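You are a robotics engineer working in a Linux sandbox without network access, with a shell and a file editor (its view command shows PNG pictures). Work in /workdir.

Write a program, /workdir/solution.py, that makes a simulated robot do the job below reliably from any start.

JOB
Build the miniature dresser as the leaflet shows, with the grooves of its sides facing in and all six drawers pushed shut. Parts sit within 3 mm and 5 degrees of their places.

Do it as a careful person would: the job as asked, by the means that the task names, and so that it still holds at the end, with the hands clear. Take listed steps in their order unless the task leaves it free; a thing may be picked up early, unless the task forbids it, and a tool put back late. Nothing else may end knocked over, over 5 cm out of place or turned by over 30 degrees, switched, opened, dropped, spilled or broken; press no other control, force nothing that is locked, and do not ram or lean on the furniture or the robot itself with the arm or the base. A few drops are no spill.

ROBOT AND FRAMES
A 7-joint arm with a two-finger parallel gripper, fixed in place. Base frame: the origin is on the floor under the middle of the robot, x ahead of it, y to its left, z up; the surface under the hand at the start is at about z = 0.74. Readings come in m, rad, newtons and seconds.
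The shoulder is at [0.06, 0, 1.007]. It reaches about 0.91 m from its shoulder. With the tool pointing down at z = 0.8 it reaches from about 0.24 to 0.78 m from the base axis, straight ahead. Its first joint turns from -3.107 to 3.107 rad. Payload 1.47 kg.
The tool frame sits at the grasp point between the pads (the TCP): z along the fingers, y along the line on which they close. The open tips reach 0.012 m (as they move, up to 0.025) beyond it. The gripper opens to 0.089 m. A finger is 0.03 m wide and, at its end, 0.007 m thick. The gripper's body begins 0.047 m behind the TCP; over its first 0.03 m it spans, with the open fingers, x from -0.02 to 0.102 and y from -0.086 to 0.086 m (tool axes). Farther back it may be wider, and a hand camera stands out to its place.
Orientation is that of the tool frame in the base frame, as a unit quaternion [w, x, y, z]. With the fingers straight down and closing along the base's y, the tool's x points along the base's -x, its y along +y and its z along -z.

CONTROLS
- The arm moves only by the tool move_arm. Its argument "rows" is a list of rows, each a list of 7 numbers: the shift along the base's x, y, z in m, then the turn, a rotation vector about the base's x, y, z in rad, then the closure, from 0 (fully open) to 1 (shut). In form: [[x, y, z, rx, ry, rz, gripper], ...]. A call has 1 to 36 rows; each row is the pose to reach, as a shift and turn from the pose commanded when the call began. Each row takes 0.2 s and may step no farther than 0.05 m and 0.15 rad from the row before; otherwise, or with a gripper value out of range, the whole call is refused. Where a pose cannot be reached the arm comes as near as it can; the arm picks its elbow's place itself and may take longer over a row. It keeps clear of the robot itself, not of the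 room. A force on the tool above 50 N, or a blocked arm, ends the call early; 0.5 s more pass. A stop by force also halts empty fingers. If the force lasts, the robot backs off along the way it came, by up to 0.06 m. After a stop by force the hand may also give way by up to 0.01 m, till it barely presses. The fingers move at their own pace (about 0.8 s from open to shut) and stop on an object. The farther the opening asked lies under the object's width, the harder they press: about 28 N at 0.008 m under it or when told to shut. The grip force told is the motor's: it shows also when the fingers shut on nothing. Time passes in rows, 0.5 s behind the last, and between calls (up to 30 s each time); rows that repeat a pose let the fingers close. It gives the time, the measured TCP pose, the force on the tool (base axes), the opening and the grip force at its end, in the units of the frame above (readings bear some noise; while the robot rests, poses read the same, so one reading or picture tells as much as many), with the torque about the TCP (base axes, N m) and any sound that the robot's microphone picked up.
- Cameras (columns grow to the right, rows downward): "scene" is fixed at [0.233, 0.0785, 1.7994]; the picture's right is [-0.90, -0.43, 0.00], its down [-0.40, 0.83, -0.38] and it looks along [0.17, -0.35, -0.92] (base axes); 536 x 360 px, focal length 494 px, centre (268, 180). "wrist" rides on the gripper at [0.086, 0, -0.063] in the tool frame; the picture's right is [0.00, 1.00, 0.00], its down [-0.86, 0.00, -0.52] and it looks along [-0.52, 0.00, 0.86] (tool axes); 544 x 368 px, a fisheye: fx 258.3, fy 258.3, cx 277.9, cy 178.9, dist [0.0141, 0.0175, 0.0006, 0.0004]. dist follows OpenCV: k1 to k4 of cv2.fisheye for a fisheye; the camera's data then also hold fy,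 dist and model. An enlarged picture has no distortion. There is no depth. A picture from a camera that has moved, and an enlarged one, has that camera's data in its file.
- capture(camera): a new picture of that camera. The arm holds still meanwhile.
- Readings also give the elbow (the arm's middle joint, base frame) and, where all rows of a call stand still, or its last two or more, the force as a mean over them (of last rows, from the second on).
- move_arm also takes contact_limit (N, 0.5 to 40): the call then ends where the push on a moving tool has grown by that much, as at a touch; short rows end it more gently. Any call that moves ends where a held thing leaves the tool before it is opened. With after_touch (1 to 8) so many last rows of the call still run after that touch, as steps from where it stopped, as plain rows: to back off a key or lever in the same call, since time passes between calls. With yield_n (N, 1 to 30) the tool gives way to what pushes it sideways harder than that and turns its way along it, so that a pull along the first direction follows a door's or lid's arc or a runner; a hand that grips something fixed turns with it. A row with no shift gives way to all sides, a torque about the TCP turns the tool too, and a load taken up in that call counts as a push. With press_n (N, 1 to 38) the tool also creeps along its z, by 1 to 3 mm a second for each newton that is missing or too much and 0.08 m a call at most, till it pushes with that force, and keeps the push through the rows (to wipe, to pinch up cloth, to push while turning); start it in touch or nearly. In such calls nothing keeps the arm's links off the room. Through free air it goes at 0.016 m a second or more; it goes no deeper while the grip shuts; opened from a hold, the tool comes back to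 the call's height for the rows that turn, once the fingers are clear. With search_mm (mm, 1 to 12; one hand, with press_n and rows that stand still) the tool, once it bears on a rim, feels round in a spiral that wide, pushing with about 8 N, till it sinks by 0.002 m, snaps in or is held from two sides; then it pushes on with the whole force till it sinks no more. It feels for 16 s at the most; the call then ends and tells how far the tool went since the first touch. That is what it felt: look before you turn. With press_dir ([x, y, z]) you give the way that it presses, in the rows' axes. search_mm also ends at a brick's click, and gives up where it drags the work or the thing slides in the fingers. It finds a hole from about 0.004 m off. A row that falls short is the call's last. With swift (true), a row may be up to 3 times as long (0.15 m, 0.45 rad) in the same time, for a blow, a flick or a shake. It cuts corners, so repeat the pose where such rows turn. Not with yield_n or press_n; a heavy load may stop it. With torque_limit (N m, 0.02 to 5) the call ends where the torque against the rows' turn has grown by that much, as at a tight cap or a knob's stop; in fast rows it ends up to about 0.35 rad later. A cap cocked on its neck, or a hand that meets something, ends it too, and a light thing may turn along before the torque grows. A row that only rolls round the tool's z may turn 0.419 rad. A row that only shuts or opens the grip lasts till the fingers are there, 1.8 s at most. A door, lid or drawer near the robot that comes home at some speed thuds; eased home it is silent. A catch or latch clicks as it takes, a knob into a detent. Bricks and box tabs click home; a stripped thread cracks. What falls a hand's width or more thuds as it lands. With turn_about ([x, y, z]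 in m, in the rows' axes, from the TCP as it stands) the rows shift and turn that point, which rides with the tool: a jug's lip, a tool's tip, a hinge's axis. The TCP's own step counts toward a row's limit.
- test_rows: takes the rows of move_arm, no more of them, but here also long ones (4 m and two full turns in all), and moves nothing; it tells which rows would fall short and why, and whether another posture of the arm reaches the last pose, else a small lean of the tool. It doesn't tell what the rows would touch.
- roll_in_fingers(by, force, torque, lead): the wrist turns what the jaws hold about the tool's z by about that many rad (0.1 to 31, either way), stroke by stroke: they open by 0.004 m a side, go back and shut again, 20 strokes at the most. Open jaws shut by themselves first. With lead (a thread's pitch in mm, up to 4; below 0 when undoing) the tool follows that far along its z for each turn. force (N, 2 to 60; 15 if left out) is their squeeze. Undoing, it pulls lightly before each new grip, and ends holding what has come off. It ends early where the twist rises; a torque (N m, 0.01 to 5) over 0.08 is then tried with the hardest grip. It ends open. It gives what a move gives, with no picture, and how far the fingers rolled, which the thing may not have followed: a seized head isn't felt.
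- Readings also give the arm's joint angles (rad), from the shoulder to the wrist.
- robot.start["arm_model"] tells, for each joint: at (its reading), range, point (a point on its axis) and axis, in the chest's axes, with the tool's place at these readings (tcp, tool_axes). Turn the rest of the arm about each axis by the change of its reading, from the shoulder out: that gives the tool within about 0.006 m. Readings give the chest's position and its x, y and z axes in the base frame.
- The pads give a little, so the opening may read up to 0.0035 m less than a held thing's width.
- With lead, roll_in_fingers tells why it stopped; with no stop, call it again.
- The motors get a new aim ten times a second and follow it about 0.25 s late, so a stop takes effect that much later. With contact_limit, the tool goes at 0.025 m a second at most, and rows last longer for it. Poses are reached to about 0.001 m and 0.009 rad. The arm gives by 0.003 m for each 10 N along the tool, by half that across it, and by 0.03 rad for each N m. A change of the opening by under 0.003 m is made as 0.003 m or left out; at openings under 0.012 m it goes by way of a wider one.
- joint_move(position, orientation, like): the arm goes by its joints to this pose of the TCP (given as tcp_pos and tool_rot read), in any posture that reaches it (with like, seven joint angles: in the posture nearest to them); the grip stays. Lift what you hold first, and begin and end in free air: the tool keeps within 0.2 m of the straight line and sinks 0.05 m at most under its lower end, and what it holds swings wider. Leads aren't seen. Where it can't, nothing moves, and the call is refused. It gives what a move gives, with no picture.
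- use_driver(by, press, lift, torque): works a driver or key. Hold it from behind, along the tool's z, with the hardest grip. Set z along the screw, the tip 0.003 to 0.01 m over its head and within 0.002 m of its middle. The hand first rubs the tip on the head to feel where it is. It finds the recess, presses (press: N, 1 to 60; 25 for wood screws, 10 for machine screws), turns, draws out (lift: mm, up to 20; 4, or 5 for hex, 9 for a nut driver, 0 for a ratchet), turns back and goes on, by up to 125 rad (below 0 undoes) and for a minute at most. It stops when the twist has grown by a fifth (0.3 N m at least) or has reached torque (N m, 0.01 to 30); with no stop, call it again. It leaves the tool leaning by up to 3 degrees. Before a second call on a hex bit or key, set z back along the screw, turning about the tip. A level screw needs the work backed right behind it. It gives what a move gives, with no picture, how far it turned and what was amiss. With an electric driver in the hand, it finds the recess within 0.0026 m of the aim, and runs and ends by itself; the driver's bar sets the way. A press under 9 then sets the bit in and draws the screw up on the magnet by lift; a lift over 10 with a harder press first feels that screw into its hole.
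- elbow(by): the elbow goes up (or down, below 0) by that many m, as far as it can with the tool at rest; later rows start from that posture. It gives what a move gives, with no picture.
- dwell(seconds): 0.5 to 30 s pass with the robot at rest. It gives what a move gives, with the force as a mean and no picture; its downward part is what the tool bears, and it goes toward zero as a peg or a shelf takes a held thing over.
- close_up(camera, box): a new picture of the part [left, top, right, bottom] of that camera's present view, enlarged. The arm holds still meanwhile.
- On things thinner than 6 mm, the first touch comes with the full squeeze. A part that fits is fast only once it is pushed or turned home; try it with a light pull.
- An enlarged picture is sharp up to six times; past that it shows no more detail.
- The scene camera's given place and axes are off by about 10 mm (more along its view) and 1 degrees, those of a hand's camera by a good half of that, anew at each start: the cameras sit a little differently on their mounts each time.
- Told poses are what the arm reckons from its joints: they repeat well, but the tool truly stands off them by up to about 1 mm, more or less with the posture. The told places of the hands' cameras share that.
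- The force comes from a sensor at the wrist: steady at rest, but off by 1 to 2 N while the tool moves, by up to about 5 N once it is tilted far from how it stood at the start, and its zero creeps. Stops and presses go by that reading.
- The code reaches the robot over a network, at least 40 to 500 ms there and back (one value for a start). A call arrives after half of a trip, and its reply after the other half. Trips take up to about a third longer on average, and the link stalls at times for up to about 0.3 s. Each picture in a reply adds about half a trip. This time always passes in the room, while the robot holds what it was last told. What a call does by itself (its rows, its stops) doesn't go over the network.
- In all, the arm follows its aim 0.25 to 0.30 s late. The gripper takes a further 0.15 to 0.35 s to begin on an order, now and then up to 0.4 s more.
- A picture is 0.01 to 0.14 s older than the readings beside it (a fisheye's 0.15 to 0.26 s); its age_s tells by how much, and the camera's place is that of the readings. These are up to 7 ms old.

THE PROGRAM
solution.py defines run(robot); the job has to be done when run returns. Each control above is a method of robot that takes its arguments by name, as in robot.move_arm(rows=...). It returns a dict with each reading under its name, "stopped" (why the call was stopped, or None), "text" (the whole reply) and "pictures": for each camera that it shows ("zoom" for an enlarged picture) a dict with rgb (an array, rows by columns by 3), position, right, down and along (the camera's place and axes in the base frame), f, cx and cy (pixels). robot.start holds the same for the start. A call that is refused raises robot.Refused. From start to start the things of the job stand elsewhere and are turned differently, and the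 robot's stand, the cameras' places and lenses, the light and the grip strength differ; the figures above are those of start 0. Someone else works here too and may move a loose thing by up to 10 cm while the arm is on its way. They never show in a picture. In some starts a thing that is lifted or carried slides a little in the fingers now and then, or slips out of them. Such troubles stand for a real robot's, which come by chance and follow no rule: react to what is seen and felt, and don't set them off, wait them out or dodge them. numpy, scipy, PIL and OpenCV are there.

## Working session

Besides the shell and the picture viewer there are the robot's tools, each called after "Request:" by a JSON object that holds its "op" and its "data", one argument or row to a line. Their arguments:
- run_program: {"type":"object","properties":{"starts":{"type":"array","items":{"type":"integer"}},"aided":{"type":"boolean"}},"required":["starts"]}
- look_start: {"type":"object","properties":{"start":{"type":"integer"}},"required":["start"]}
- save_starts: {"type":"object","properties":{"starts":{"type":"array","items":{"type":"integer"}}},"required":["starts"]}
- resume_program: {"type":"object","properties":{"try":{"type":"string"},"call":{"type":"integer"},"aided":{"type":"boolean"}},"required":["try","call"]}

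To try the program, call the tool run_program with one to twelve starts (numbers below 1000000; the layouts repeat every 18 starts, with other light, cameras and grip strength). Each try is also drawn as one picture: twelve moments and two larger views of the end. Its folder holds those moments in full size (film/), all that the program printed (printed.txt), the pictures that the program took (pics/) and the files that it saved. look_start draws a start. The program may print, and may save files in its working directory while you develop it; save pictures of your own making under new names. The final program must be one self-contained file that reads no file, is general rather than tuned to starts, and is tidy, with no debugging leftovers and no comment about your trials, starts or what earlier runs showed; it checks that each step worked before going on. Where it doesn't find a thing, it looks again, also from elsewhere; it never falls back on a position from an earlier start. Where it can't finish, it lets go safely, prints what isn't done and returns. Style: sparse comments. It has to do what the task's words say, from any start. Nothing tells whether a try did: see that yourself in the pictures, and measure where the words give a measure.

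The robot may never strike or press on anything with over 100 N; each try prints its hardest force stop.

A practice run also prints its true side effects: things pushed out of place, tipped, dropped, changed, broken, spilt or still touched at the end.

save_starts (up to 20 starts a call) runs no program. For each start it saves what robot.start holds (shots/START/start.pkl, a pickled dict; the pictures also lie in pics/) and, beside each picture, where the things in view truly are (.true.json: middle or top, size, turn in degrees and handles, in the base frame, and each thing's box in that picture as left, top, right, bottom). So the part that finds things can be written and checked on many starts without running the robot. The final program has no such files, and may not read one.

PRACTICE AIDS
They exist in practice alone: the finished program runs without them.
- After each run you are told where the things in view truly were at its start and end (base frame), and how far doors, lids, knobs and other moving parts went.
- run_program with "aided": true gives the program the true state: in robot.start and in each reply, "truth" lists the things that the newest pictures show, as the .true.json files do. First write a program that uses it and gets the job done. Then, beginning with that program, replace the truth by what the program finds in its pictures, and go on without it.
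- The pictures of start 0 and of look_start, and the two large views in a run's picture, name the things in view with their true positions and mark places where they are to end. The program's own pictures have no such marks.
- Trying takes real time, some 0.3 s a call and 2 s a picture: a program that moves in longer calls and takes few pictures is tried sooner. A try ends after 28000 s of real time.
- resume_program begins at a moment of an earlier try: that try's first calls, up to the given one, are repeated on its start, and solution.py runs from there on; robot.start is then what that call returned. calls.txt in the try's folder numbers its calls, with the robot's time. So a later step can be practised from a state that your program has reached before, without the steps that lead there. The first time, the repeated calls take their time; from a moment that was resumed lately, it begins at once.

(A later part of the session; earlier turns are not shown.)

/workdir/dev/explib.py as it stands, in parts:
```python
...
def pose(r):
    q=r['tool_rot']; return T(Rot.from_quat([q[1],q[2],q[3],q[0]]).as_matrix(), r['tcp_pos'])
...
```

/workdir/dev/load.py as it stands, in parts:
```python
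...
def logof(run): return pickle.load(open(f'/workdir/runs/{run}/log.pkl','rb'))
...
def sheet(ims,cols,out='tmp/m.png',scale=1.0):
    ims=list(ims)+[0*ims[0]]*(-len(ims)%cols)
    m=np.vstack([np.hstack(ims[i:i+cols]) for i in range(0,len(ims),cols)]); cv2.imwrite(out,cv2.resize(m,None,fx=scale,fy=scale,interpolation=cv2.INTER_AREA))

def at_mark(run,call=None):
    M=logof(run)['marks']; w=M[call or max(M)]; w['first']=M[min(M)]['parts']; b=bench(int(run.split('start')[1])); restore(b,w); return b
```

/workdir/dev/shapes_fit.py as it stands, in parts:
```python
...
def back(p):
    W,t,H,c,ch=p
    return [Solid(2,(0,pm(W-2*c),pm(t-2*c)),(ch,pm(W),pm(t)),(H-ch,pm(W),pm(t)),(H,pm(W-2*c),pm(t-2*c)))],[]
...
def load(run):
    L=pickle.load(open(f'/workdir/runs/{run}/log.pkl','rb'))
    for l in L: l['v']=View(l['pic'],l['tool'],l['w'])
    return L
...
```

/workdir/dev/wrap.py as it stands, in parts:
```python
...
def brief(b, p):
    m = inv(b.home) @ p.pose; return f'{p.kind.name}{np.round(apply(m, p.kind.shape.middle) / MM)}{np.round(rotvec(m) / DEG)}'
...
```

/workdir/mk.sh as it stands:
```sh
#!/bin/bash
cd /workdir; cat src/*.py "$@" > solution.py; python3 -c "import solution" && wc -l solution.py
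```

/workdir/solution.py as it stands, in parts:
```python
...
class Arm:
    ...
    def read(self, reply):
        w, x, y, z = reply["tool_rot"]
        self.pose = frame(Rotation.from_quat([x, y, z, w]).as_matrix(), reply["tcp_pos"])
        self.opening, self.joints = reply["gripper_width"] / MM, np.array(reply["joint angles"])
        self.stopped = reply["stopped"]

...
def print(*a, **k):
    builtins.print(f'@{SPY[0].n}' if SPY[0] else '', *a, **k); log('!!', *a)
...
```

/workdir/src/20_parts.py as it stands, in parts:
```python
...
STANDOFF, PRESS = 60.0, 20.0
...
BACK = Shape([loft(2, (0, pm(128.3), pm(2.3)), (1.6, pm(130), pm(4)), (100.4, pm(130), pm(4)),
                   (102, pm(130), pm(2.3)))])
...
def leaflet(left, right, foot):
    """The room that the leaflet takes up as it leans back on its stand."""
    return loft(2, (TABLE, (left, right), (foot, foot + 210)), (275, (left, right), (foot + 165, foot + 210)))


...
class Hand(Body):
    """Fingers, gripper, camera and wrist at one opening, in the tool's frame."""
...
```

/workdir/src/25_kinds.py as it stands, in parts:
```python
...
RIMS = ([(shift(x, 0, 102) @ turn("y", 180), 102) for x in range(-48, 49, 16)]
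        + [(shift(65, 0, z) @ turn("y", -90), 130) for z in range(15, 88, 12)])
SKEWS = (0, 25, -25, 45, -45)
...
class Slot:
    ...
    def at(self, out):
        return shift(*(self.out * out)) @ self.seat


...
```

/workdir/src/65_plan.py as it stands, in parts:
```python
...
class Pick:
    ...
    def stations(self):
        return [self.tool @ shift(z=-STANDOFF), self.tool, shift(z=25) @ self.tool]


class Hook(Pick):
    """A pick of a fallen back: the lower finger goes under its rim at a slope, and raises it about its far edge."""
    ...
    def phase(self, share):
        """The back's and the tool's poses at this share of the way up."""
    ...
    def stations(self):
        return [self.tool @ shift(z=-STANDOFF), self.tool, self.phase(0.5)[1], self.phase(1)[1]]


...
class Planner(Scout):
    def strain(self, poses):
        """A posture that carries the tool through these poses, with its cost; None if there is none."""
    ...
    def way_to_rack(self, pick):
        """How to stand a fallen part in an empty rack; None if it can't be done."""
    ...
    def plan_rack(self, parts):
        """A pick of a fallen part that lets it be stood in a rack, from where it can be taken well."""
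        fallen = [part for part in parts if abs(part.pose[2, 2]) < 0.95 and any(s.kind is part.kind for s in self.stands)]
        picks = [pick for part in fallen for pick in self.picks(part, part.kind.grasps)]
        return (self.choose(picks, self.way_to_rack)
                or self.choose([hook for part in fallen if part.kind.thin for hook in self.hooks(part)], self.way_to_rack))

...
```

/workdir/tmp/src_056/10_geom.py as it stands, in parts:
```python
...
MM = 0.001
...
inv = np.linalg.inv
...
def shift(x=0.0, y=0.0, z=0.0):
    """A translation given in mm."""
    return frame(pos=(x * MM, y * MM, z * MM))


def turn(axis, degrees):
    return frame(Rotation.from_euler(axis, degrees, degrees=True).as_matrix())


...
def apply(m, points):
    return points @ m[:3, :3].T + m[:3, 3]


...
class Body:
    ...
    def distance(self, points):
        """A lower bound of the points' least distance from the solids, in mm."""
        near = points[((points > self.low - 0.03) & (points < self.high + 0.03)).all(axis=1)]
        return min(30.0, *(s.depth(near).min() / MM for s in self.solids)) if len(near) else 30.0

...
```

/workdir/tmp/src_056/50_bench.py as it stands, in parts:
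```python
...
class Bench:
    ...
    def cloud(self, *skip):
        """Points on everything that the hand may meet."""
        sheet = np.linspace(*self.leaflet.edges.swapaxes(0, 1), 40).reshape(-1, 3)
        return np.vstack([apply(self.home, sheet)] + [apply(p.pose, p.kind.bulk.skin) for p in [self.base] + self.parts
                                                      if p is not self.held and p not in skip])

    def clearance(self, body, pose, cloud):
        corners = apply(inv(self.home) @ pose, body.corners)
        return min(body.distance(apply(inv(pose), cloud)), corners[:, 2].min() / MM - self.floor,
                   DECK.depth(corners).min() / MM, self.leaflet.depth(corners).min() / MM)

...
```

Request:
{"op": "run_program", "data": {
  "starts": [127,103,105,126,128,96,100,97],
  "aided": true
}}

```text
start 127: the program ran to its end; ended at 393 s after 218 calls; force stops 0; side effects: none; picture: runs/058_start127/film.png
truly, at the start (base frame, m): dresser side middle [0.223, 0.576, 0.805], turned -45.0 degrees; dresser divider middle [0.177, 0.622, 0.805], turned -45.0 degrees; dresser side middle [0.131, 0.668, 0.805], turned 135.0 degrees; dresser back middle [0.2, 0.723, 0.8], turned -45.0 degrees; dresser top middle [0.132, 0.521, 0.762], turned -45.0 degrees; gallery rail middle [0.032, 0.647, 0.763], turned -45.0 degrees; drawer shelf middle [0.35, 0.301, 0.76], turned -45.0 degrees; drawer shelf middle [0.407, 0.244, 0.76], turned -45.0 degrees; drawer shelf middle [0.463, 0.187, 0.76], turned -45.0 degrees; drawer shelf middle [0.52, 0.131, 0.76], turned -45.0 degrees; miniature drawer middle [0.625, 0.165, 0.761], turned 104.0 degrees; miniature drawer middle [0.582, 0.371, 0.762], turned -66.0 degrees; miniature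 drawer middle [0.676, 0.249, 0.762], turned -180.0 degrees; miniature drawer middle [0.438, 0.342, 0.762], turned 2.0 degrees; miniature drawer middle [0.276, 0.335, 0.762], turned 110.0 degrees; miniature drawer middle [0.542, 0.226, 0.762], turned -137.0 degrees
truly, at the end (base frame, m): dresser side middle [0.319, 0.549, 0.813], turned -45.0 degrees; dresser divider middle [0.362, 0.506, 0.813], turned -45.0 degrees; dresser side middle [0.406, 0.463, 0.813], turned 135.0 degrees; dresser back middle [0.382, 0.526, 0.807], turned -45.0 degrees; dresser top middle [0.132, 0.521, 0.762], turned -45.0 degrees; gallery rail middle [0.032, 0.647, 0.763], turned -45.0 degrees; drawer shelf middle [0.35, 0.3, 0.76], turned -45.0 degrees; drawer shelf middle [0.407, 0.244, 0.76], turned -45.0 degrees; drawer shelf middle [0.463, 0.187, 0.76], turned -45.0 degrees; drawer shelf middle [0.52, 0.131, 0.76], turned -45.0 degrees; miniature drawer middle [0.626, 0.164, 0.761], turned 105.0 degrees; miniature drawer middle [0.582, 0.371, 0.762], turned -66.0 degrees; miniature drawer middle [0.676, 0.249, 0.762], turned -180.0 degrees; miniature drawer middle [0.438, 0.341, 0.762], turned 2.0 degrees; miniature drawer middle [0.276, 0.334, 0.762], turned 110.0 degrees; miniature drawer middle [0.542, 0.226, 0.762], turned -137.0 degrees
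@159 bias -2.0
@171 back: the back has slid in the fingers
@215 drift [-1.82 -0.47] 0.2
@218 The dresser is built and its drawers are shut.
@218 t 392.7

start 103: the program ran to its end; ended at 370 s after 205 calls; force stops 0; side effects: none; picture: runs/058_start103/film.png
truly, at the start (base frame, m): dresser side middle [0.415, 0.2, 0.805], turned -90.0 degrees; dresser divider middle [0.415, 0.265, 0.805], turned -90.0 degrees; dresser side middle [0.415, 0.33, 0.805], turned 90.0 degrees; dresser back middle [0.502, 0.32, 0.8], turned -90.0 degrees; dresser top middle [0.312, 0.225, 0.762], turned -90.0 degrees; gallery rail middle [0.33, 0.385, 0.763], turned -90.0 degrees; drawer shelf middle [0.31, -0.085, 0.76], turned -90.0 degrees; drawer shelf middle [0.31, -0.165, 0.76], turned -90.0 degrees; drawer shelf middle [0.31, -0.245, 0.76], turned -90.0 degrees; drawer shelf middle [0.31, -0.325, 0.76], turned -90.0 degrees; miniature drawer middle [0.509, -0.095, 0.762], turned 12.0 degrees; miniature drawer middle [0.486, -0.187, 0.762], turned 83.0 degrees; miniature drawer middle [0.511, -0.354, 0.762], turned -42.0 degrees; miniature drawer middle [0.272, -0.004, 0.762], turned 178.0 degrees; miniature drawer middle [0.411, -0.2, 0.762], turned -90.0 degrees; miniature drawer middle [0.383, -0.349, 0.762], turned 75.0 degrees
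truly, at the end (base frame, m): dresser side middle [0.466, 0.112, 0.813], turned -90.0 degrees; dresser divider middle [0.465, 0.051, 0.813], turned -91.0 degrees; dresser side middle [0.465, -0.01, 0.813], turned 90.0 degrees; dresser back middle [0.492, 0.051, 0.807], turned -90.0 degrees; dresser top middle [0.312, 0.225, 0.762], turned -90.0 degrees; gallery rail middle [0.33, 0.385, 0.763], turned -90.0 degrees; drawer shelf middle [0.31, -0.085, 0.76], turned -90.0 degrees; drawer shelf middle [0.31, -0.165, 0.76], turned -90.0 degrees; drawer shelf middle [0.31, -0.245, 0.76], turned -90.0 degrees; drawer shelf middle [0.31, -0.325, 0.76], turned -90.0 degrees; miniature drawer middle [0.509, -0.095, 0.762], turned 12.0 degrees; miniature drawer middle [0.486, -0.187, 0.762], turned 83.0 degrees; miniature drawer middle [0.511, -0.354, 0.762], turned -42.0 degrees; miniature drawer middle [0.272, -0.004, 0.762], turned 178.0 degrees; miniature drawer middle [0.411, -0.2, 0.762], turned -90.0 degrees; miniature drawer middle [0.383, -0.349, 0.762], turned 75.0 degrees
@179 bias -2.0
@204 drift [-0.74  0.91] -0.4
@205 The dresser is built and its drawers are shut.
@205 t 370.1

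start 105: the program ran to its end; ended at 431 s after 249 calls; force stops 0; side effects: none; picture: runs/058_start105/film.png
truly, at the start (base frame, m): dresser side middle [0.329, 0.541, 0.805], turned -45.0 degrees; dresser divider middle [0.283, 0.587, 0.805], turned -45.0 degrees; dresser side middle [0.237, 0.633, 0.805], turned 135.0 degrees; dresser back middle [0.306, 0.687, 0.8], turned -45.0 degrees; dresser top middle [0.238, 0.486, 0.762], turned -45.0 degrees; gallery rail middle [0.138, 0.612, 0.763], turned -45.0 degrees; drawer shelf middle [0.456, 0.265, 0.76], turned -45.0 degrees; drawer shelf middle [0.513, 0.209, 0.76], turned -45.0 degrees; drawer shelf middle [0.569, 0.152, 0.76], turned -45.0 degrees; drawer shelf middle [0.626, 0.095, 0.76], turned -45.0 degrees; miniature drawer middle [0.628, 0.391, 0.762], turned 141.0 degrees; miniature drawer middle [0.512, 0.344, 0.762], turned -133.0 degrees; miniature drawer middle [0.775, 0.292, 0.762], turned -144.0 degrees; miniature drawer middle [0.321, 0.369, 0.762], turned -72.0 degrees; miniature drawer middle [0.602, 0.273, 0.762], turned -59.0 degrees; miniature drawer middle [0.737, 0.177, 0.762], turned 36.0 degrees
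truly, at the end (base frame, m): dresser side middle [0.426, 0.515, 0.813], turned -45.0 degrees; dresser divider middle [0.469, 0.472, 0.813], turned -45.0 degrees; dresser side middle [0.512, 0.429, 0.813], turned 135.0 degrees; dresser back middle [0.488, 0.491, 0.807], turned 135.0 degrees; dresser top middle [0.238, 0.486, 0.762], turned -45.0 degrees; gallery rail middle [0.138, 0.612, 0.763], turned -45.0 degrees; drawer shelf middle [0.456, 0.265, 0.76], turned -45.0 degrees; drawer shelf middle [0.513, 0.209, 0.76], turned -45.0 degrees; drawer shelf middle [0.569, 0.152, 0.76], turned -45.0 degrees; drawer shelf middle [0.626, 0.095, 0.76], turned -45.0 degrees; miniature drawer middle [0.628, 0.392, 0.762], turned 141.0 degrees; miniature drawer middle [0.512, 0.344, 0.762], turned -133.0 degrees; miniature drawer middle [0.775, 0.292, 0.762], turned -144.0 degrees; miniature drawer middle [0.321, 0.369, 0.762], turned -72.0 degrees; miniature drawer middle [0.602, 0.273, 0.762], turned -59.0 degrees; miniature drawer middle [0.737, 0.177, 0.762], turned 36.0 degrees
@156 bias -2.0
@168 back: the back has slid in the fingers
@195 back: the back has slid in the fingers
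@247 drift [-1.99  0.76] -0.1
@249 The dresser is built and its drawers are shut.
@249 t 430.9

start 126: the program ran to its end; ended at 397 s after 215 calls; force stops 0; side effects: none; picture: runs/058_start126/film.png
truly, at the start (base frame, m): dresser side middle [0.506, -0.152, 0.805], turned -135.0 degrees; dresser divider middle [0.552, -0.106, 0.805], turned -135.0 degrees; dresser side middle [0.597, -0.06, 0.805], turned 45.0 degrees; dresser back middle [0.652, -0.129, 0.8], turned -135.0 degrees; dresser top middle [0.45, -0.062, 0.762], turned -135.0 degrees; gallery rail middle [0.576, 0.039, 0.763], turned -135.0 degrees; drawer shelf middle [0.23, -0.279, 0.76], turned -135.0 degrees; drawer shelf middle [0.173, -0.336, 0.76], turned -135.0 degrees; drawer shelf middle [0.117, -0.392, 0.76], turned -135.0 degrees; drawer shelf middle [0.06, -0.449, 0.76], turned -135.0 degrees; miniature drawer middle [0.336, -0.493, 0.762], turned -139.0 degrees; miniature drawer middle [0.061, -0.344, 0.76], turned 50.0 degrees; miniature drawer middle [0.2, -0.603, 0.762], turned 15.0 degrees; miniature drawer middle [0.545, -0.204, 0.762], turned 136.0 degrees; miniature drawer middle [0.23, -0.419, 0.762], turned -150.0 degrees; miniature drawer middle [0.094, -0.533, 0.762], turned -85.0 degrees
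truly, at the end (base frame, m): dresser side middle [0.475, -0.251, 0.813], turned -135.0 degrees; dresser divider middle [0.432, -0.294, 0.813], turned -135.0 degrees; dresser side middle [0.389, -0.337, 0.813], turned 45.0 degrees; dresser back middle [0.451, -0.314, 0.807], turned -135.0 degrees; dresser top middle [0.45, -0.062, 0.762], turned -135.0 degrees; gallery rail middle [0.576, 0.039, 0.763], turned -135.0 degrees; drawer shelf middle [0.23, -0.279, 0.76], turned -135.0 degrees; drawer shelf middle [0.173, -0.336, 0.76], turned -135.0 degrees; drawer shelf middle [0.117, -0.392, 0.76], turned -135.0 degrees; drawer shelf middle [0.06, -0.449, 0.76], turned -135.0 degrees; miniature drawer middle [0.336, -0.493, 0.762], turned -139.0 degrees; miniature drawer middle [0.061, -0.344, 0.76], turned 49.0 degrees; miniature drawer middle [0.2, -0.603, 0.762], turned 15.0 degrees; miniature drawer middle [0.545, -0.204, 0.762], turned 136.0 degrees; miniature drawer middle [0.23, -0.419, 0.762], turned -150.0 degrees; miniature drawer middle [0.094, -0.533, 0.762], turned -85.0 degrees
@181 bias 2.0
@214 drift [ 2.54 -0.6 ] -0.0
@215 The dresser is built and its drawers are shut.
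@215 t 397.3

start 128: the program ran to its end; ended at 552 s after 304 calls; force stops 0; side effects: none; picture: runs/058_start128/film.png
truly, at the start (base frame, m): dresser side middle [0.415, 0.35, 0.805], turned -90.0 degrees; dresser divider middle [0.415, 0.415, 0.805], turned -90.0 degrees; dresser side middle [0.415, 0.48, 0.805], turned 90.0 degrees; dresser back middle [0.502, 0.47, 0.8], turned -90.0 degrees; dresser top middle [0.312, 0.375, 0.762], turned -90.0 degrees; gallery rail middle [0.33, 0.535, 0.763], turned -90.0 degrees; drawer shelf middle [0.31, 0.065, 0.76], turned -90.0 degrees; drawer shelf middle [0.31, -0.015, 0.76], turned -90.0 degrees; drawer shelf middle [0.31, -0.095, 0.76], turned -90.0 degrees; drawer shelf middle [0.31, -0.175, 0.76], turned -90.0 degrees; miniature drawer middle [0.518, 0.065, 0.762], turned -151.0 degrees; miniature drawer middle [0.262, 0.138, 0.762], turned 177.0 degrees; miniature drawer middle [0.576, -0.162, 0.76], turned -166.0 degrees; miniature drawer middle [0.413, -0.005, 0.762], turned -164.0 degrees; miniature drawer middle [0.432, -0.229, 0.76], turned -164.0 degrees; miniature drawer middle [0.399, -0.132, 0.762], turned 111.0 degrees
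truly, at the end (base frame, m): dresser side middle [0.465, 0.261, 0.813], turned -90.0 degrees; dresser divider middle [0.465, 0.2, 0.813], turned -90.0 degrees; dresser side middle [0.465, 0.139, 0.813], turned 90.0 degrees; dresser back middle [0.562, 0.372, 0.768], turned -91.0 degrees; dresser top middle [0.312, 0.375, 0.762], turned -90.0 degrees; gallery rail middle [0.33, 0.535, 0.763], turned -90.0 degrees; drawer shelf middle [0.31, 0.065, 0.76], turned -90.0 degrees; drawer shelf middle [0.31, -0.015, 0.76], turned -90.0 degrees; drawer shelf middle [0.31, -0.095, 0.76], turned -90.0 degrees; drawer shelf middle [0.31, -0.175, 0.76], turned -90.0 degrees; miniature drawer middle [0.521, -0.07, 0.762], turned -150.0 degrees; miniature drawer middle [0.262, 0.138, 0.762], turned 177.0 degrees; miniature drawer middle [0.576, -0.162, 0.76], turned -166.0 degrees; miniature drawer middle [0.413, -0.005, 0.762], turned -164.0 degrees; miniature drawer middle [0.432, -0.229, 0.76], turned -164.0 degrees; miniature drawer middle [0.399, -0.132, 0.762], turned 111.0 degrees
@196 bias -2.0
@207 back: the arm was stopped on its way (stopped in row 9: the held thing left the tool; the commanded pose is now the measured one)
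@240 back: no back can be brought to its place
@254 back: no back can be brought to its place
@267 back: no back can be brought to its place
@279 back: no back can be brought to its place
@291 back: no back can be brought to its place
@303 back: no back can be brought to its place
@303 Stopped: the back couldn't be fitted.
@303 drift [0.56 0.08] 0.4
@304 Not done: back, top, lower left shelf, lower right shelf, upper left shelf, upper right shelf, bottom left drawer, bottom right drawer, middle left drawer, middle right drawer, upper left drawer, upper right drawer, rail.
@304 t 552.0

start 96: the program ran to its end; ended at 341 s after 194 calls; force stops 0; side effects: none; picture: runs/058_start96/film.png
truly, at the start (base frame, m): dresser side middle [0.258, 0.541, 0.805], turned -45.0 degrees; dresser divider middle [0.212, 0.587, 0.805], turned -45.0 degrees; dresser side middle [0.166, 0.633, 0.805], turned 135.0 degrees; dresser back middle [0.235, 0.687, 0.8], turned -45.0 degrees; dresser top middle [0.168, 0.486, 0.762], turned -45.0 degrees; gallery rail middle [0.067, 0.612, 0.763], turned -45.0 degrees; drawer shelf middle [0.385, 0.265, 0.76], turned -45.0 degrees; drawer shelf middle [0.442, 0.209, 0.76], turned -45.0 degrees; drawer shelf middle [0.499, 0.152, 0.76], turned -45.0 degrees; drawer shelf middle [0.555, 0.095, 0.76], turned -45.0 degrees; miniature drawer middle [0.285, 0.32, 0.762], turned -104.0 degrees; miniature drawer middle [0.535, 0.409, 0.762], turned -166.0 degrees; miniature drawer middle [0.728, 0.236, 0.762], turned -51.0 degrees; miniature drawer middle [0.443, 0.303, 0.762], turned 55.0 degrees; miniature drawer middle [0.556, 0.285, 0.762], turned -88.0 degrees; miniature drawer middle [0.581, 0.195, 0.762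], turned 134.0 degrees
truly, at the end (base frame, m): dresser side middle [0.357, 0.513, 0.813], turned -45.0 degrees; dresser divider middle [0.4, 0.47, 0.813], turned -45.0 degrees; dresser side middle [0.443, 0.427, 0.813], turned 135.0 degrees; dresser back middle [0.419, 0.489, 0.807], turned 135.0 degrees; dresser top middle [0.168, 0.486, 0.762], turned -45.0 degrees; gallery rail middle [0.067, 0.612, 0.763], turned -45.0 degrees; drawer shelf middle [0.385, 0.265, 0.76], turned -45.0 degrees; drawer shelf middle [0.442, 0.209, 0.76], turned -45.0 degrees; drawer shelf middle [0.499, 0.152, 0.76], turned -45.0 degrees; drawer shelf middle [0.555, 0.095, 0.76], turned -45.0 degrees; miniature drawer middle [0.285, 0.32, 0.762], turned -104.0 degrees; miniature drawer middle [0.535, 0.409, 0.762], turned -166.0 degrees; miniature drawer middle [0.728, 0.236, 0.762], turned -51.0 degrees; miniature drawer middle [0.443, 0.303, 0.762], turned 55.0 degrees; miniature drawer middle [0.556, 0.285, 0.762], turned -88.0 degrees; miniature drawer middle [0.581, 0.195, 0.762], turned 134.0 degrees
@162 bias 0.0
@191 drift [0.35 0.76] 0.3
@194 The dresser is built and its drawers are shut.
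@194 t 340.9

start 100: the program ran to its end; ended at 355 s after 192 calls; force stops 0; side effects: none; picture: runs/058_start100/film.png
truly, at the start (base frame, m): dresser side middle [0.223, 0.506, 0.805], turned -45.0 degrees; dresser divider middle [0.177, 0.552, 0.805], turned -45.0 degrees; dresser side middle [0.131, 0.598, 0.805], turned 135.0 degrees; dresser back middle [0.2, 0.652, 0.8], turned -45.0 degrees; dresser top middle [0.132, 0.45, 0.762], turned -45.0 degrees; gallery rail middle [0.032, 0.576, 0.763], turned -45.0 degrees; drawer shelf middle [0.35, 0.23, 0.76], turned -45.0 degrees; drawer shelf middle [0.407, 0.173, 0.76], turned -45.0 degrees; drawer shelf middle [0.463, 0.117, 0.76], turned -45.0 degrees; drawer shelf middle [0.52, 0.06, 0.76], turned -45.0 degrees; miniature drawer middle [0.479, 0.369, 0.762], turned -77.0 degrees; miniature drawer middle [0.549, 0.239, 0.762], turned 73.0 degrees; miniature drawer middle [0.722, 0.232, 0.759], turned 130.0 degrees; miniature drawer middle [0.432, 0.25, 0.762], turned -37.0 degrees; miniature drawer middle [0.247, 0.239, 0.762], turned -65.0 degrees; miniature drawer middle [0.647, 0.174, 0.762], turned -165.0 degrees
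truly, at the end (base frame, m): dresser side middle [0.319, 0.481, 0.813], turned -45.0 degrees; dresser divider middle [0.362, 0.438, 0.813], turned -45.0 degrees; dresser side middle [0.405, 0.394, 0.813], turned 135.0 degrees; dresser back middle [0.381, 0.456, 0.807], turned -45.0 degrees; dresser top middle [0.132, 0.45, 0.762], turned -45.0 degrees; gallery rail middle [0.032, 0.576, 0.763], turned -45.0 degrees; drawer shelf middle [0.35, 0.23, 0.76], turned -45.0 degrees; drawer shelf middle [0.407, 0.173, 0.76], turned -45.0 degrees; drawer shelf middle [0.463, 0.117, 0.76], turned -45.0 degrees; drawer shelf middle [0.52, 0.06, 0.76], turned -45.0 degrees; miniature drawer middle [0.479, 0.369, 0.762], turned -77.0 degrees; miniature drawer middle [0.549, 0.239, 0.762], turned 73.0 degrees; miniature drawer middle [0.722, 0.232, 0.759], turned 130.0 degrees; miniature drawer middle [0.432, 0.25, 0.762], turned -37.0 degrees; miniature drawer middle [0.247, 0.239, 0.762], turned -65.0 degrees; miniature drawer middle [0.647, 0.174, 0.762], turned -165.0 degrees
@165 bias -2.0
@191 drift [-3.31  0.83] -0.2
@192 The dresser is built and its drawers are shut.
@192 t 355.4

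start 97: the program ran to its end; ended at 361 s after 205 calls; force stops 0; side effects: none; picture: runs/058_start97/film.png
truly, at the start (base frame, m): dresser side middle [0.415, 0.2, 0.805], turned -90.0 degrees; dresser divider middle [0.415, 0.265, 0.805], turned -90.0 degrees; dresser side middle [0.415, 0.33, 0.805], turned 90.0 degrees; dresser back middle [0.502, 0.32, 0.8], turned -90.0 degrees; dresser top middle [0.312, 0.225, 0.762], turned -90.0 degrees; gallery rail middle [0.33, 0.385, 0.763], turned -90.0 degrees; drawer shelf middle [0.31, -0.085, 0.76], turned -90.0 degrees; drawer shelf middle [0.31, -0.165, 0.76], turned -90.0 degrees; drawer shelf middle [0.31, -0.245, 0.76], turned -90.0 degrees; drawer shelf middle [0.31, -0.325, 0.76], turned -90.0 degrees; miniature drawer middle [0.492, -0.092, 0.762], turned 48.0 degrees; miniature drawer middle [0.52, -0.276, 0.762], turned 178.0 degrees; miniature drawer middle [0.445, -0.383, 0.759], turned 32.0 degrees; miniature drawer middle [0.294, 0.076, 0.762], turned 62.0 degrees; miniature drawer middle [0.402, -0.14, 0.762], turned -100.0 degrees; miniature drawer middle [0.386, -0.247, 0.762], turned 27.0 degrees
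truly, at the end (base frame, m): dresser side middle [0.466, 0.114, 0.813], turned -90.0 degrees; dresser divider middle [0.466, 0.053, 0.813], turned -90.0 degrees; dresser side middle [0.466, -0.008, 0.813], turned 90.0 degrees; dresser back middle [0.494, 0.053, 0.807], turned -90.0 degrees; dresser top middle [0.312, 0.225, 0.762], turned -90.0 degrees; gallery rail middle [0.33, 0.385, 0.763], turned -90.0 degrees; drawer shelf middle [0.31, -0.085, 0.76], turned -90.0 degrees; drawer shelf middle [0.31, -0.165, 0.76], turned -90.0 degrees; drawer shelf middle [0.31, -0.245, 0.76], turned -90.0 degrees; drawer shelf middle [0.31, -0.325, 0.76], turned -90.0 degrees; miniature drawer middle [0.492, -0.092, 0.762], turned 48.0 degrees; miniature drawer middle [0.52, -0.276, 0.762], turned 178.0 degrees; miniature drawer middle [0.445, -0.383, 0.759], turned 32.0 degrees; miniature drawer middle [0.294, 0.076, 0.762], turned 62.0 degrees; miniature drawer middle [0.402, -0.14, 0.762], turned -100.0 degrees; miniature drawer middle [0.386, -0.247, 0.762], turned 27.0 degrees
@177 bias -2.0
@203 drift [-3.35  1.25] -0.0
@205 The dresser is built and its drawers are shut.
@205 t 360.8
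```

```bash
cd /workdir && for d in runs/058_*; do echo $d $(awk '/^== back/{f=1} f&&/back out|pushed in|EXAMINED|slid\?/{printf "%s | ", $0}' $d/log.txt | cut -c1-260); done; awk '/^== back/{f=1} f' runs/058_start128/log.txt | grep "judge back\|mark\|take\|STOP" | cut -c1-130 | head -20; python3 -m tmp.v 058_start128
```

```text
runs/058_start100 pushed in: out -0.91 stop 0 | EXAMINED back out -0.1 True site [-3.31 0.83] -0.2 |
runs/058_start103 pushed in: out -1.11 stop 0 | EXAMINED back out -0.4 True site [-0.74 0.91] -0.4 |
runs/058_start105 slid? sup 0.64 ev 30 [-1.19 0.43 13.66] | slid? sup 0.66 ev 26 [ 9.24 1.27 28.5 ] | slid? sup 0.50 ev 37 [0.42 0.57 6.76] | !! back out back 4 | slid? sup 0.45 ev 25 [-4.75 -0.04 6.72] | pushed in: out -1.55 stop 0 | EXAMINED back out -0.6 True
runs/058_start126 slid? sup 0.41 ev 20 [-2.44 -0.08 7.68] | slid? sup 0.49 ev 20 [-2.83 -0.63 9.25] | !! back out back 4 | pushed in: out 0.05 stop 0 | EXAMINED back out -0.0 True site [ 2.54 -0.6 ] -0.0 |
runs/058_start127 slid? sup 0.63 ev 38 [ 6.8 0.11 19.31] | pushed in: out -0.40 stop 0 | EXAMINED back out -1.0 True site [-1.82 -0.47] 0.2 |
runs/058_start128
runs/058_start96 pushed in: out -1.33 stop 0 | EXAMINED back out 0.1 True site [0.35 0.76] 0.3 |
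runs/058_start97 pushed in: out -0.01 stop 0 | EXAMINED back out -0.8 True site [-3.35 1.25] -0.0 |
== back mark 196 t=381
  take back[-270.   33.   32.][   0.    5. -180.] cost 0.13 room 9 g [31.  0. 93.] [ 0.  0. -1.] [ 0.81  0.54 -0.01  1.51 -0.04  1
  [207] move_arm rows=11 lim=None t=401.3 p=[525.3 273.1 931.8] F=[-0.3  0.3 -0.5] w=0.0 q=[ 0.64  0.26 -0.1   1.81 -0.03  1.07  2
    judge back[57. 97. 32.][ -1.  -1. 179.] 0.44 views 1 like 0.48
    judge back[79. 91. 33.][8. 0. 0.] 0.42 views 1 like 0.57
    judge back[-172.   95.   -2.][-74.   0.  -1.] 0.51 views 2 like 0.83
    judge back[56. 95. 47.][ 1. -0. -1.] 0.46 views 1 like 0.48
    judge back[-255.   46.   47.][-1. -2.  0.] 0.39 views 2 like 0.53
    judge back[36. 96. 45.][ 1.  0. -0.] 0.43 views 1 like 0.43
    judge back[-172.   93.   -1.][110.  -1.  -1.] 0.57 views 3 like 0.85
== back mark 223 t=431
  take drawer[139.  52.  -7.][  0.   0. -61.] cost 0.25 room 9 g [ 0.  0. 32.] [ 0.  0. -1.] [ 0.13  0.16 -0.    2.24 -0.    0.73 
== back mark 240 t=462
== back mark 254 t=480
    judge back[-172.   94.   -1.][110.  -2.  -1.] 0.54 views 1 like 0.84
== back mark 267 t=498
    judge back[-172.   94.   -0.][110.  -1.  -1.] 0.56 views 1 like 0.80
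== back mark 279 t=514
    judge back[-172.   94.   -0.][110.  -1.  -1.] 0.59 views 1 like 0.77
== back mark 291 t=531
```

View /workdir/tmp/m.png

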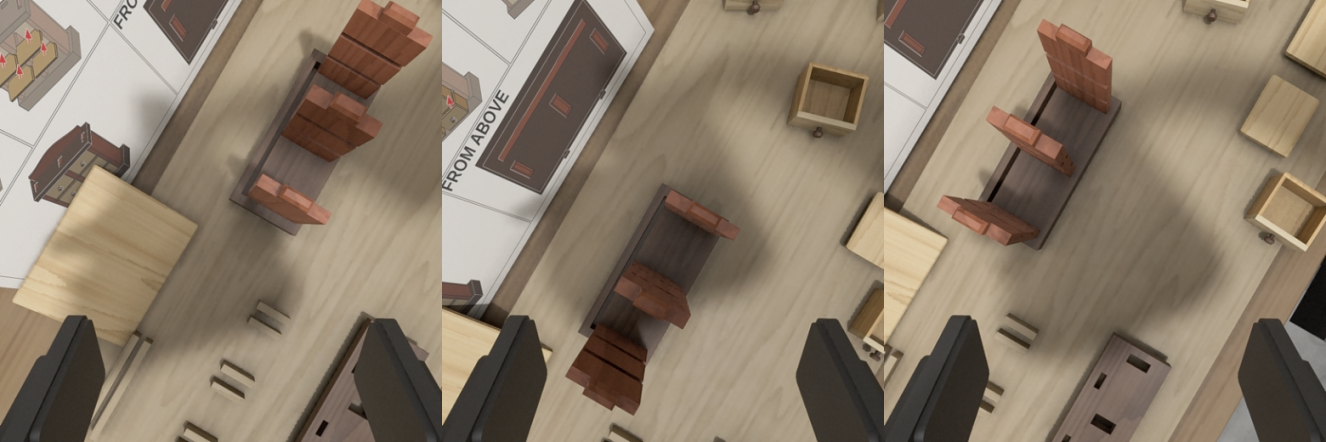

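```bash
cd /workdir && python3 - <<'E'
import glob,collections,re,os
drops=collections.Counter(); slides=collections.Counter(); n=0; rows=[]
for f in sorted(glob.glob('runs/*/printed.txt')):
    d=os.path.dirname(f); k=int(d[5:8])
    if k<18: continue
    t=open(f).read(); src=open(d+'/solution.py').read()
    if 'DROP' in t or "RESUME = b" in src: continue
    ev=re.findall(r'(?m)^(?:@\d+ )?([a-z ]+): (.*(?:left the tool|isn.t seen in the fingers|has slid).*)',t)
    n+=1
    if ev: rows.append((d[5:],[(a.split()[-1],'drop' if 'left the' in b else 'unseen' if 'seen' in b else 'slid') for a,b in ev], 'Not done' in t))
for r in rows: print(*r)
print(n)
E
cat dev/x_back.py dev/x_hooksee.py; ls runs | grep "^036" | tr '\n' ' '
```

```text
018_start84 [('shelf', 'drop')] False
018_start87 [('drawer', 'drop')] True
019_start74 [('rail', 'drop')] True
019_start76 [('shelf', 'drop'), ('drawer', 'drop')] False
019_start86 [('drawer', 'drop')] False
032_start90 [('back', 'unseen')] True
032_start92 [('drawer', 'drop')] False
032_start96 [('drawer', 'drop'), ('drawer', 'drop'), ('drawer', 'drop')] False
033_start90 [('back', 'drop')] False
033_start96 [('side', 'drop')] False
034_start74 [('back', 'slid')] True
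034_start90 [('back', 'slid')] True
034_start95 [('back', 'slid'), ('back', 'slid')] True
034_start96 [('back', 'slid')] True
034_start98 [('back', 'slid')] True
035_start104 [('shelf', 'drop'), ('drawer', 'drop')] False
035_start105 [('rail', 'drop')] True
035_start99 [('back', 'drop'), ('back', 'drop')] True
040_start108 [('top', 'drop'), ('drawer', 'drop')] False
040_start110 [('side', 'drop')] True
040_start113 [('shelf', 'drop'), ('shelf', 'drop'), ('drawer', 'drop')] False
040_start115 [('divider', 'drop'), ('divider', 'unseen'), ('divider', 'unseen'), ('divider', 'unseen'), ('divider', 'unseen'), ('divider', 'unseen'), ('divider', 'unseen')] True
041_start110 [('shelf', 'drop')] False
041_start115 [('back', 'slid'), ('drawer', 'unseen')] False
057_start126 [('drawer', 'drop')] False
057_start129 [('drawer', 'drop')] False
058_start105 [('back', 'slid'), ('back', 'slid')] False
058_start127 [('back', 'slid')] False
058_start128 [('back', 'drop')] True
81

# ---- fault injection (practice only)
DROP = dict(armed=True, left=None)
_install, _move = Builder.install, Arm.move
def install(b, slot):
    if slot.name == 'back' and DROP['armed']:
        DROP.update(armed=False, b=b, left=np.random.default_rng(int(abs(b.home[0, 3] * 1e7)) % 100000).uniform(-0.35, 0.95))
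    try: return _install(b, slot)
    finally: DROP['left'] = None
def move(a, *legs, touch=None):
    if DROP['left'] is None: return _move(a, *legs, touch=touch)
    share, DROP['left'] = DROP['left'], None
    if share < 0: _move(a, (between(a.aim, legs[0][0], 1 + 2 * share), 30))
    else: _move(a, *legs[:max(1, int(share * len(legs) + 0.5))], touch=touch)
    was = a.closure; a.grip(a.opening + 14); a.closure = was; _move(a, (a.aim, 1))
    print('DROP', np.round(apply(inv(DROP['b'].home) @ a.pose @ DROP['b'].hold, DROP['b'].held.kind.shape.middle) / MM))
    a.stopped = 'dropped'
    return False
Builder.install, Arm.move = install, move
def main(b):
    for slot in SLOTS[:3]: b.fill(slot)
    slot = SLOTS[3]; b.pick, b.failed, b.setbacks = None, [], 0
    try: b.step(slot)
    except Trouble: pass
    b.recover(slot); mark(b, slot)
    print([brief(b, p) for p in b.parts if p.kind.name == 'back'], len(b.parts))
    if b.visit(b.vantage(apply(b.home, np.array([-170, 0, -20]) * MM), 380, side, -8) for side in (0, 20, -20)):
        v = b.arm.look(); cv2.imwrite('landed.jpg', v.rgb[..., ::-1])

def main(b):
    slot = SLOTS[3]; pick = b.pick = b.plan_rack([p for p in b.loose if p.kind is slot.kind]); arm = b.arm
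    pick.part.pose = pick.pose
    b.travel(pick.tool @ shift(z=-STANDOFF), pick.joints); arm.grip(30); b.sight(pick.part); pick.aim(pick.part.pose)
    ims = []
    for k, leg in enumerate(pick.legs()):
        arm.move(leg, touch=6)
        if k in (1, 2, 3, 4, 5, 6, 7, 8):
            v = arm.look(); im = np.ascontiguousarray(v.rgb[..., ::-1])
            at = pick.phase(max(0, k - 2) / 8)[0]
            for p in v.project(apply(at, BACK.points[::3])): cv2.circle(im, tuple(np.int32(p * 16)), 12, (0, 255, 0), -1, cv2.LINE_AA, 4)
            ims.append(cv2.resize(im, (480, 480)))
    cv2.imwrite('hook.jpg', np.vstack([np.hstack(ims[:4]), np.hstack(ims[4:])]))
036_start100 036_start103 036_start105 036_start90 036_start91 036_start92 036_start93 036_start94 036_start95 036_start96 036_start97 036_start98 
```

```bash
cd /workdir && ./mk.sh dev/wrap.py && cat > tmp/t.py <<'E'
from dev.load import *
ims=[]
for run in sorted(glob.glob('runs/036_*'))+['runs/058_start128']:
    run=run[5:]; b=at_mark(run); backs=[p for p in b.loose if p.kind.name=='back']
    t=time.time(); pick=backs and b.plan_rack(backs)
    print(run, max(logof(run)['marks']), [l for l in open(f'runs/{run}/printed.txt') if 'DROP' in l][:1], [(brief(b,p), round(np.degrees(np.arccos(abs(p.pose[2,1]))))) for p in backs], pick and (type(pick).__name__, round(pick.cost,1), getattr(pick,'slope',0), round(getattr(pick,'bite',0),1)), round(time.time()-t))
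    im=cv2.imread(f'runs/{run}/landed.jpg')
    if im is not None:
        im=cv2.resize((255*(im/255)**0.7).astype(np.uint8),(400,400)); cv2.putText(im,run[9:],(5,390),0,0.8,(0,255,255),2); ims.append(im)
sheet(ims,4)
E
python3 -m tmp.t | sed 's/np.float64//g'
```

```text
2273 solution.py
 036_start100 210 ['@189 DROP [-270.   33.  119.]\n'] [('back[-263.   31.   31.][-174.   -0.    0.]', 84)] None 0
 036_start103 201 ['@185 DROP [-42.  56. 119.]\n'] [('back[-78.  82.  -6.][   1. -110. -141.]', 14)] None 1
 036_start105 245 ['@227 DROP [-93.  -3. 187.]\n'] [('back[-98.  33.  31.][ -9.   6. -68.]', 80)] None 0
 036_start90 206 ['@193 DROP [-42.  55. 120.]\n'] [('back[-59.  84. -19.][90.  0.  0.]', 0)] None 0
 036_start91 210 ['@197 DROP [-198.   -0.  174.]\n'] [('back[-133.    9.   -7.][-93. -52.  40.]', 13)] ('Hook', (3.3), 40, (8.4)) 4
 036_start92 211 ['@189 DROP [-84.  60. 124.]\n'] [('back[-128.   83.   -7.][  -0.  141. -112.]', 13)] None 1
 036_start93 350 ['@207 DROP [-269.   35.  110.]\n'] [] [] 0
 036_start94 206 ['@184 DROP [-270.   35.   86.]\n'] [('back[-263.   34.   31.][6. 0. 0.]', 84)] None 0
 036_start95 222 ['@209 DROP [-115.   -1.  188.]\n'] [('back[-178.   53.  -12.][71. 80. 71.]', 7)] ('Hook', (4.2), 40, (3.0)) 2
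 036_start96 222 ['@209 DROP [-189.   40.  120.]\n'] [('back[-174.  -37.   -6.][88. 20. 20.]', 0)] ('Hook', (2.9), 50, (8.1)) 5
 036_start97 225 ['@205 DROP [-270.   33.  113.]\n'] [('back[-258.   38.   32.][ -0. 180.  -0.]', 90)] None 0
 036_start98 194 ['@181 DROP [-119.    3.  167.]\n'] [('back[-171.  -86.   -3.][84. -7. -8.]', 6)] None 3
 058_start128 303 [] [('back[-172.   94.   -0.][110.  -2.  -1.]', 20)] None 1[ WARN:0@18.386] global loadsave.cpp:275 findDecoder imread_('runs/058_start128/landed.jpg'): can't open/read file: check file path/integrity
```

View /workdir/tmp/m.png

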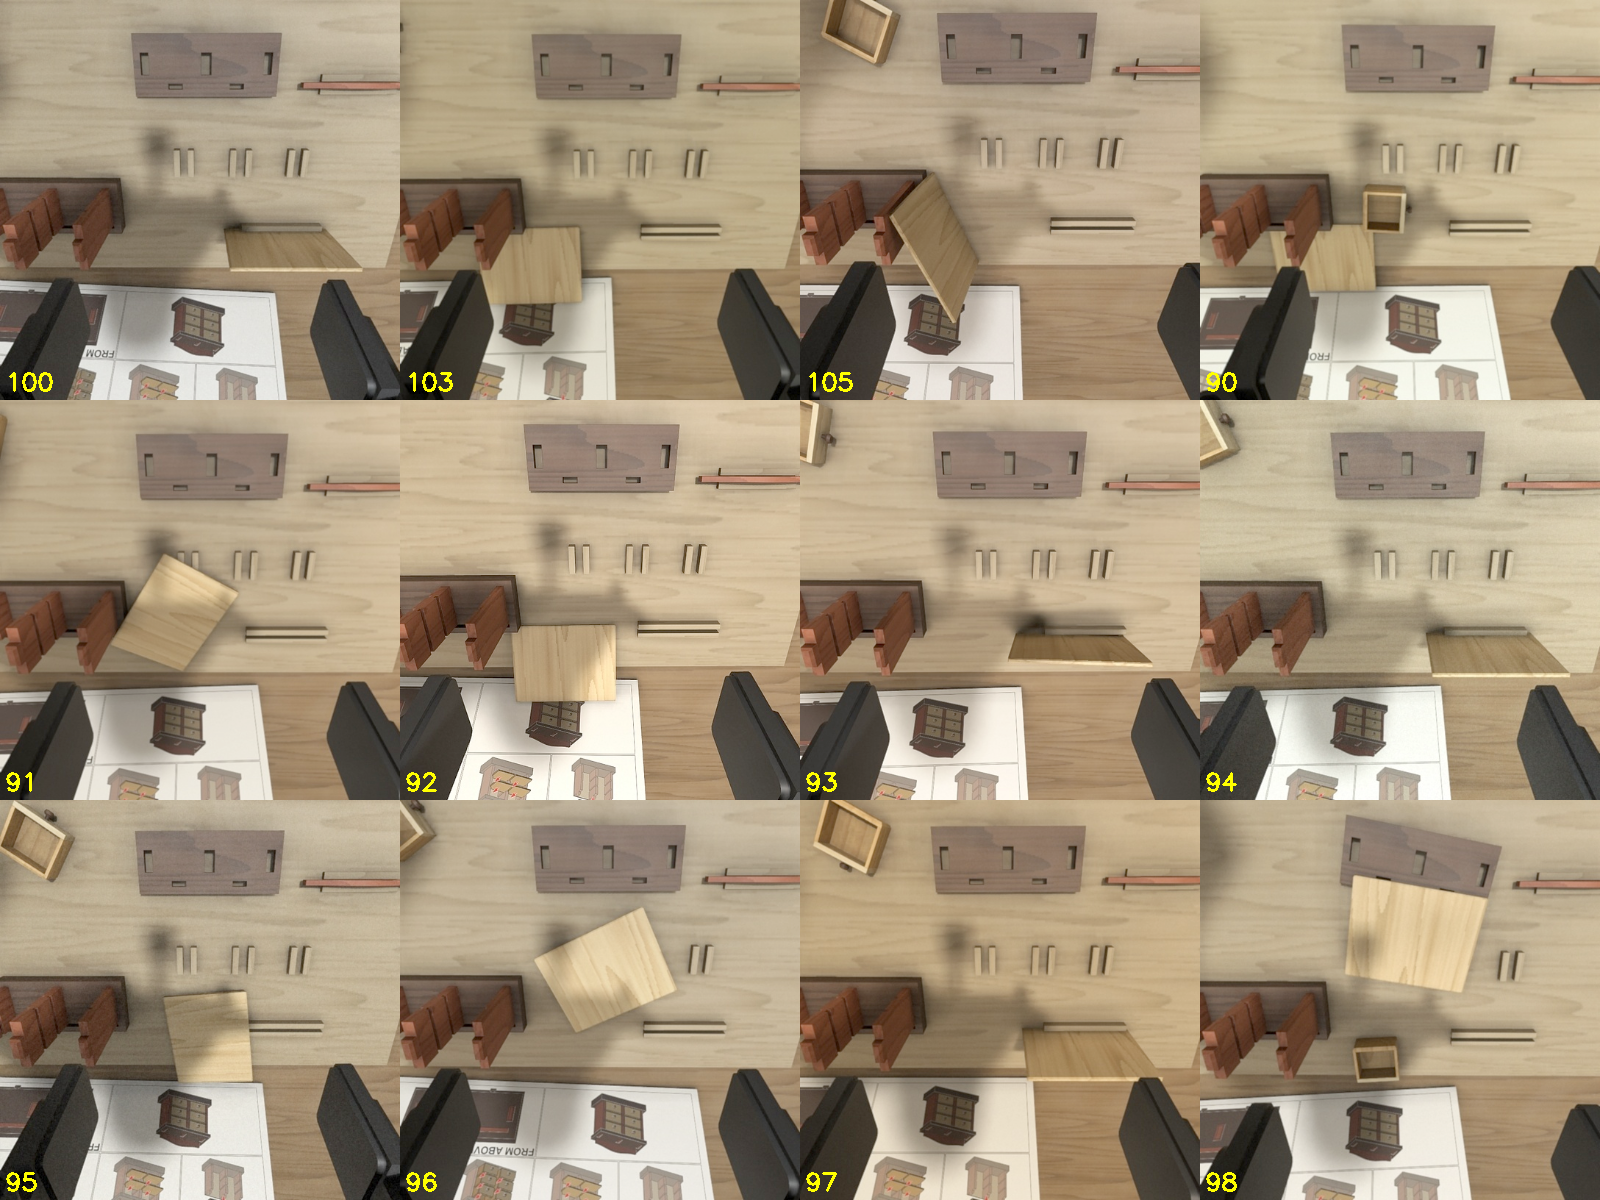

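```bash
cd /workdir && tail -n 4 runs/037_start96/printed.txt runs/038_start99/printed.txt runs/039_start96/printed.txt runs/045_start96/printed.txt | cut -c1-160; cat > tmp/t.py <<'E'
from dev.load import *
for run in ['036_start103','036_start92','058_start128','036_start90','036_start98','036_start95','036_start91','036_start96']:
    b=at_mark(run); back=[p for p in b.loose if p.kind.name=='back'][0]
    self=b; cloud, hand = self.cloud(back), Hand.at(30)
    low = np.vstack([cloud, self.racks]); C=collections.Counter(); good=[]
    poses = [pose for same in back.kind.same if (pose := back.pose @ same)[2, 1] > 0]
    for pose, rim, skew, side, slope in itertools.product(poses, RIMS, SKEWS, (0, 180), (28, 33, 40)):
        hook = Hook(back, pose, rim, turn("y", skew) @ turn("z", side), slope, self.board)
        grip = hook.bite + 22 - hook.full
        if grip<=4: C['bite']+=1; continue
        ts=(hook.tool, hook.phase(0)[1])
        if not all(hand.distance(apply(inv(t),low))>0.3 for t in ts): C['cloud']+=1; continue
        if not all(self.clearance(hand, tool, low) > 0.3 for tool in ts): C['leaflet/floor']+=1; continue
        way = [hook.phase(share) for share in (0.3, 0.65, 1)] + [(pose, hook.tool @ shift(z=-STANDOFF))]
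        if not all(self.clearance(hand, tool, cloud) > 4 for at,tool in way): C['way hand']+=1; continue
        if not all(BACK.distance(apply(inv(at), cloud)) > -1.5 for at, tool in way): C['way back']+=1; continue
        if not self.strain(hook.stations()): C['reach']+=1; continue
        if not self.way_to_rack(hook): C['rack']+=1; continue
        C['ok']+=1; good.append((round(grip,1),slope,skew))
    print(run, np.round(b.leaflet.points.min(axis=0)/MM), np.round(b.leaflet.points.max(axis=0)/MM), dict(C), sorted(good)[-3:])
E
python3 -m tmp.t | sed 's/np.float64//g'; python3 - <<'E'
import pickle,numpy as np
s=pickle.load(open('/workdir/shots/0/start.pkl','rb')); print(np.round(s['arm_model']['range'],2))
E
grep -h "leaflet" shots/*/pics/*scene*.true.json shots/0/*.true.json 2>/dev/null | head -3; ls shots/0 shots/0/pics
```

```text
==> runs/037_start96/printed.txt <==
@17 [{'name': 'dresser back', 'centre': [0.259, 0.571, 0.761], 'size': [0.13, 0.004, 0.102], 'yaw': -22.0, 'tilt': 82, 'foot_top_z': [0.749, 0.774]}]
@17 drift [-0.16  0.92] -0.0
@18 Not done: back, top, lower left shelf, lower right shelf, upper left shelf, upper right shelf, bottom left drawer, bottom right drawer, middle left drawer, 
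@18 t 429.5

==> runs/038_start99/printed.txt <==
@76 done ['back', 'left side', 'right side', 'divider']
@76 drift [-0.93 -2.95] -0.3
@79 Not done: top, lower left shelf, lower right shelf, upper left shelf, upper right shelf, bottom left drawer, bottom right drawer, middle left drawer, middle
@79 t 563.5

==> runs/039_start96/printed.txt <==
@176 Stopped: the back couldn't be fitted.
@176 drift [-0.03  0.88] -0.1
@177 Not done: back, top, lower left shelf, lower right shelf, upper left shelf, upper right shelf, bottom left drawer, bottom right drawer, middle left drawer,
@177 t 799.4

==> runs/045_start96/printed.txt <==
@139 done ['left side', 'right side', 'divider', 'back']
@139 drift [-0.36 -0.03] 0.3
@142 Not done: top, lower left shelf, lower right shelf, upper left shelf, upper right shelf, bottom left drawer, bottom right drawer, middle left drawer, middl
@142 t 684.4
 036_start103 [-190.  112.  -29.] [242. 322. 275.] {'leaflet/floor': 153, 'cloud': 217, 'bite': 461, 'way hand': 2, 'way back': 7} []
 036_start92 [-230.  112.  -29.] [206. 322. 275.] {'leaflet/floor': 151, 'cloud': 215, 'bite': 464, 'way back': 10} []
 058_start128 [-230.  112.  -29.] [202. 322. 275.] {'bite': 427, 'cloud': 203, 'leaflet/floor': 184, 'reach': 26} []
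 036_start90 [-290.  134.  -29.] [142. 344. 275.] {'bite': 840} []
 036_start98 [-238.  116.  -29.] [194. 326. 275.] {'cloud': 571, 'bite': 210, 'way back': 57, 'leaflet/floor': 2} []
 036_start95 [-262.  118.  -29.] [174. 328. 275.] {'bite': 660, 'cloud': 142, 'way hand': 9, 'reach': 24, 'leaflet/floor': 1, 'ok': 4} [((7.6), 40, 25), ((7.7), 40, 25), ((7.7), 40, 25)]
 036_start91 [-250.  119.  -29.] [186. 329. 275.] {'reach': 12, 'ok': 11, 'cloud': 324, 'bite': 451, 'leaflet/floor': 40, 'rack': 2} [((13.0), 40, -25), ((13.0), 40, 0), ((13.0), 40, 0)]
 036_start96 [-306.  115.  -29.] [126. 325. 275.] {'cloud': 469, 'bite': 284, 'way hand': 5, 'reach': 32, 'ok': 6, 'leaflet/floor': 38, 'rack': 6} [((7.3), 33, 25), ((7.3), 33, 25), ((7.3), 33, 25)]
[[-3.05  3.05]
 [-2.02  2.06]
 [-3.05  3.05]
 [-0.05  3.16]
 [-3.05  3.05]
 [-1.66  3.11]
 [-3.05  3.05]]
shots/0:
pics
start.pkl

shots/0/pics:
000_scene.json
000_scene.png
000_scene.true.json
000_wrist.json
000_wrist.png
000_wrist.true.json
```

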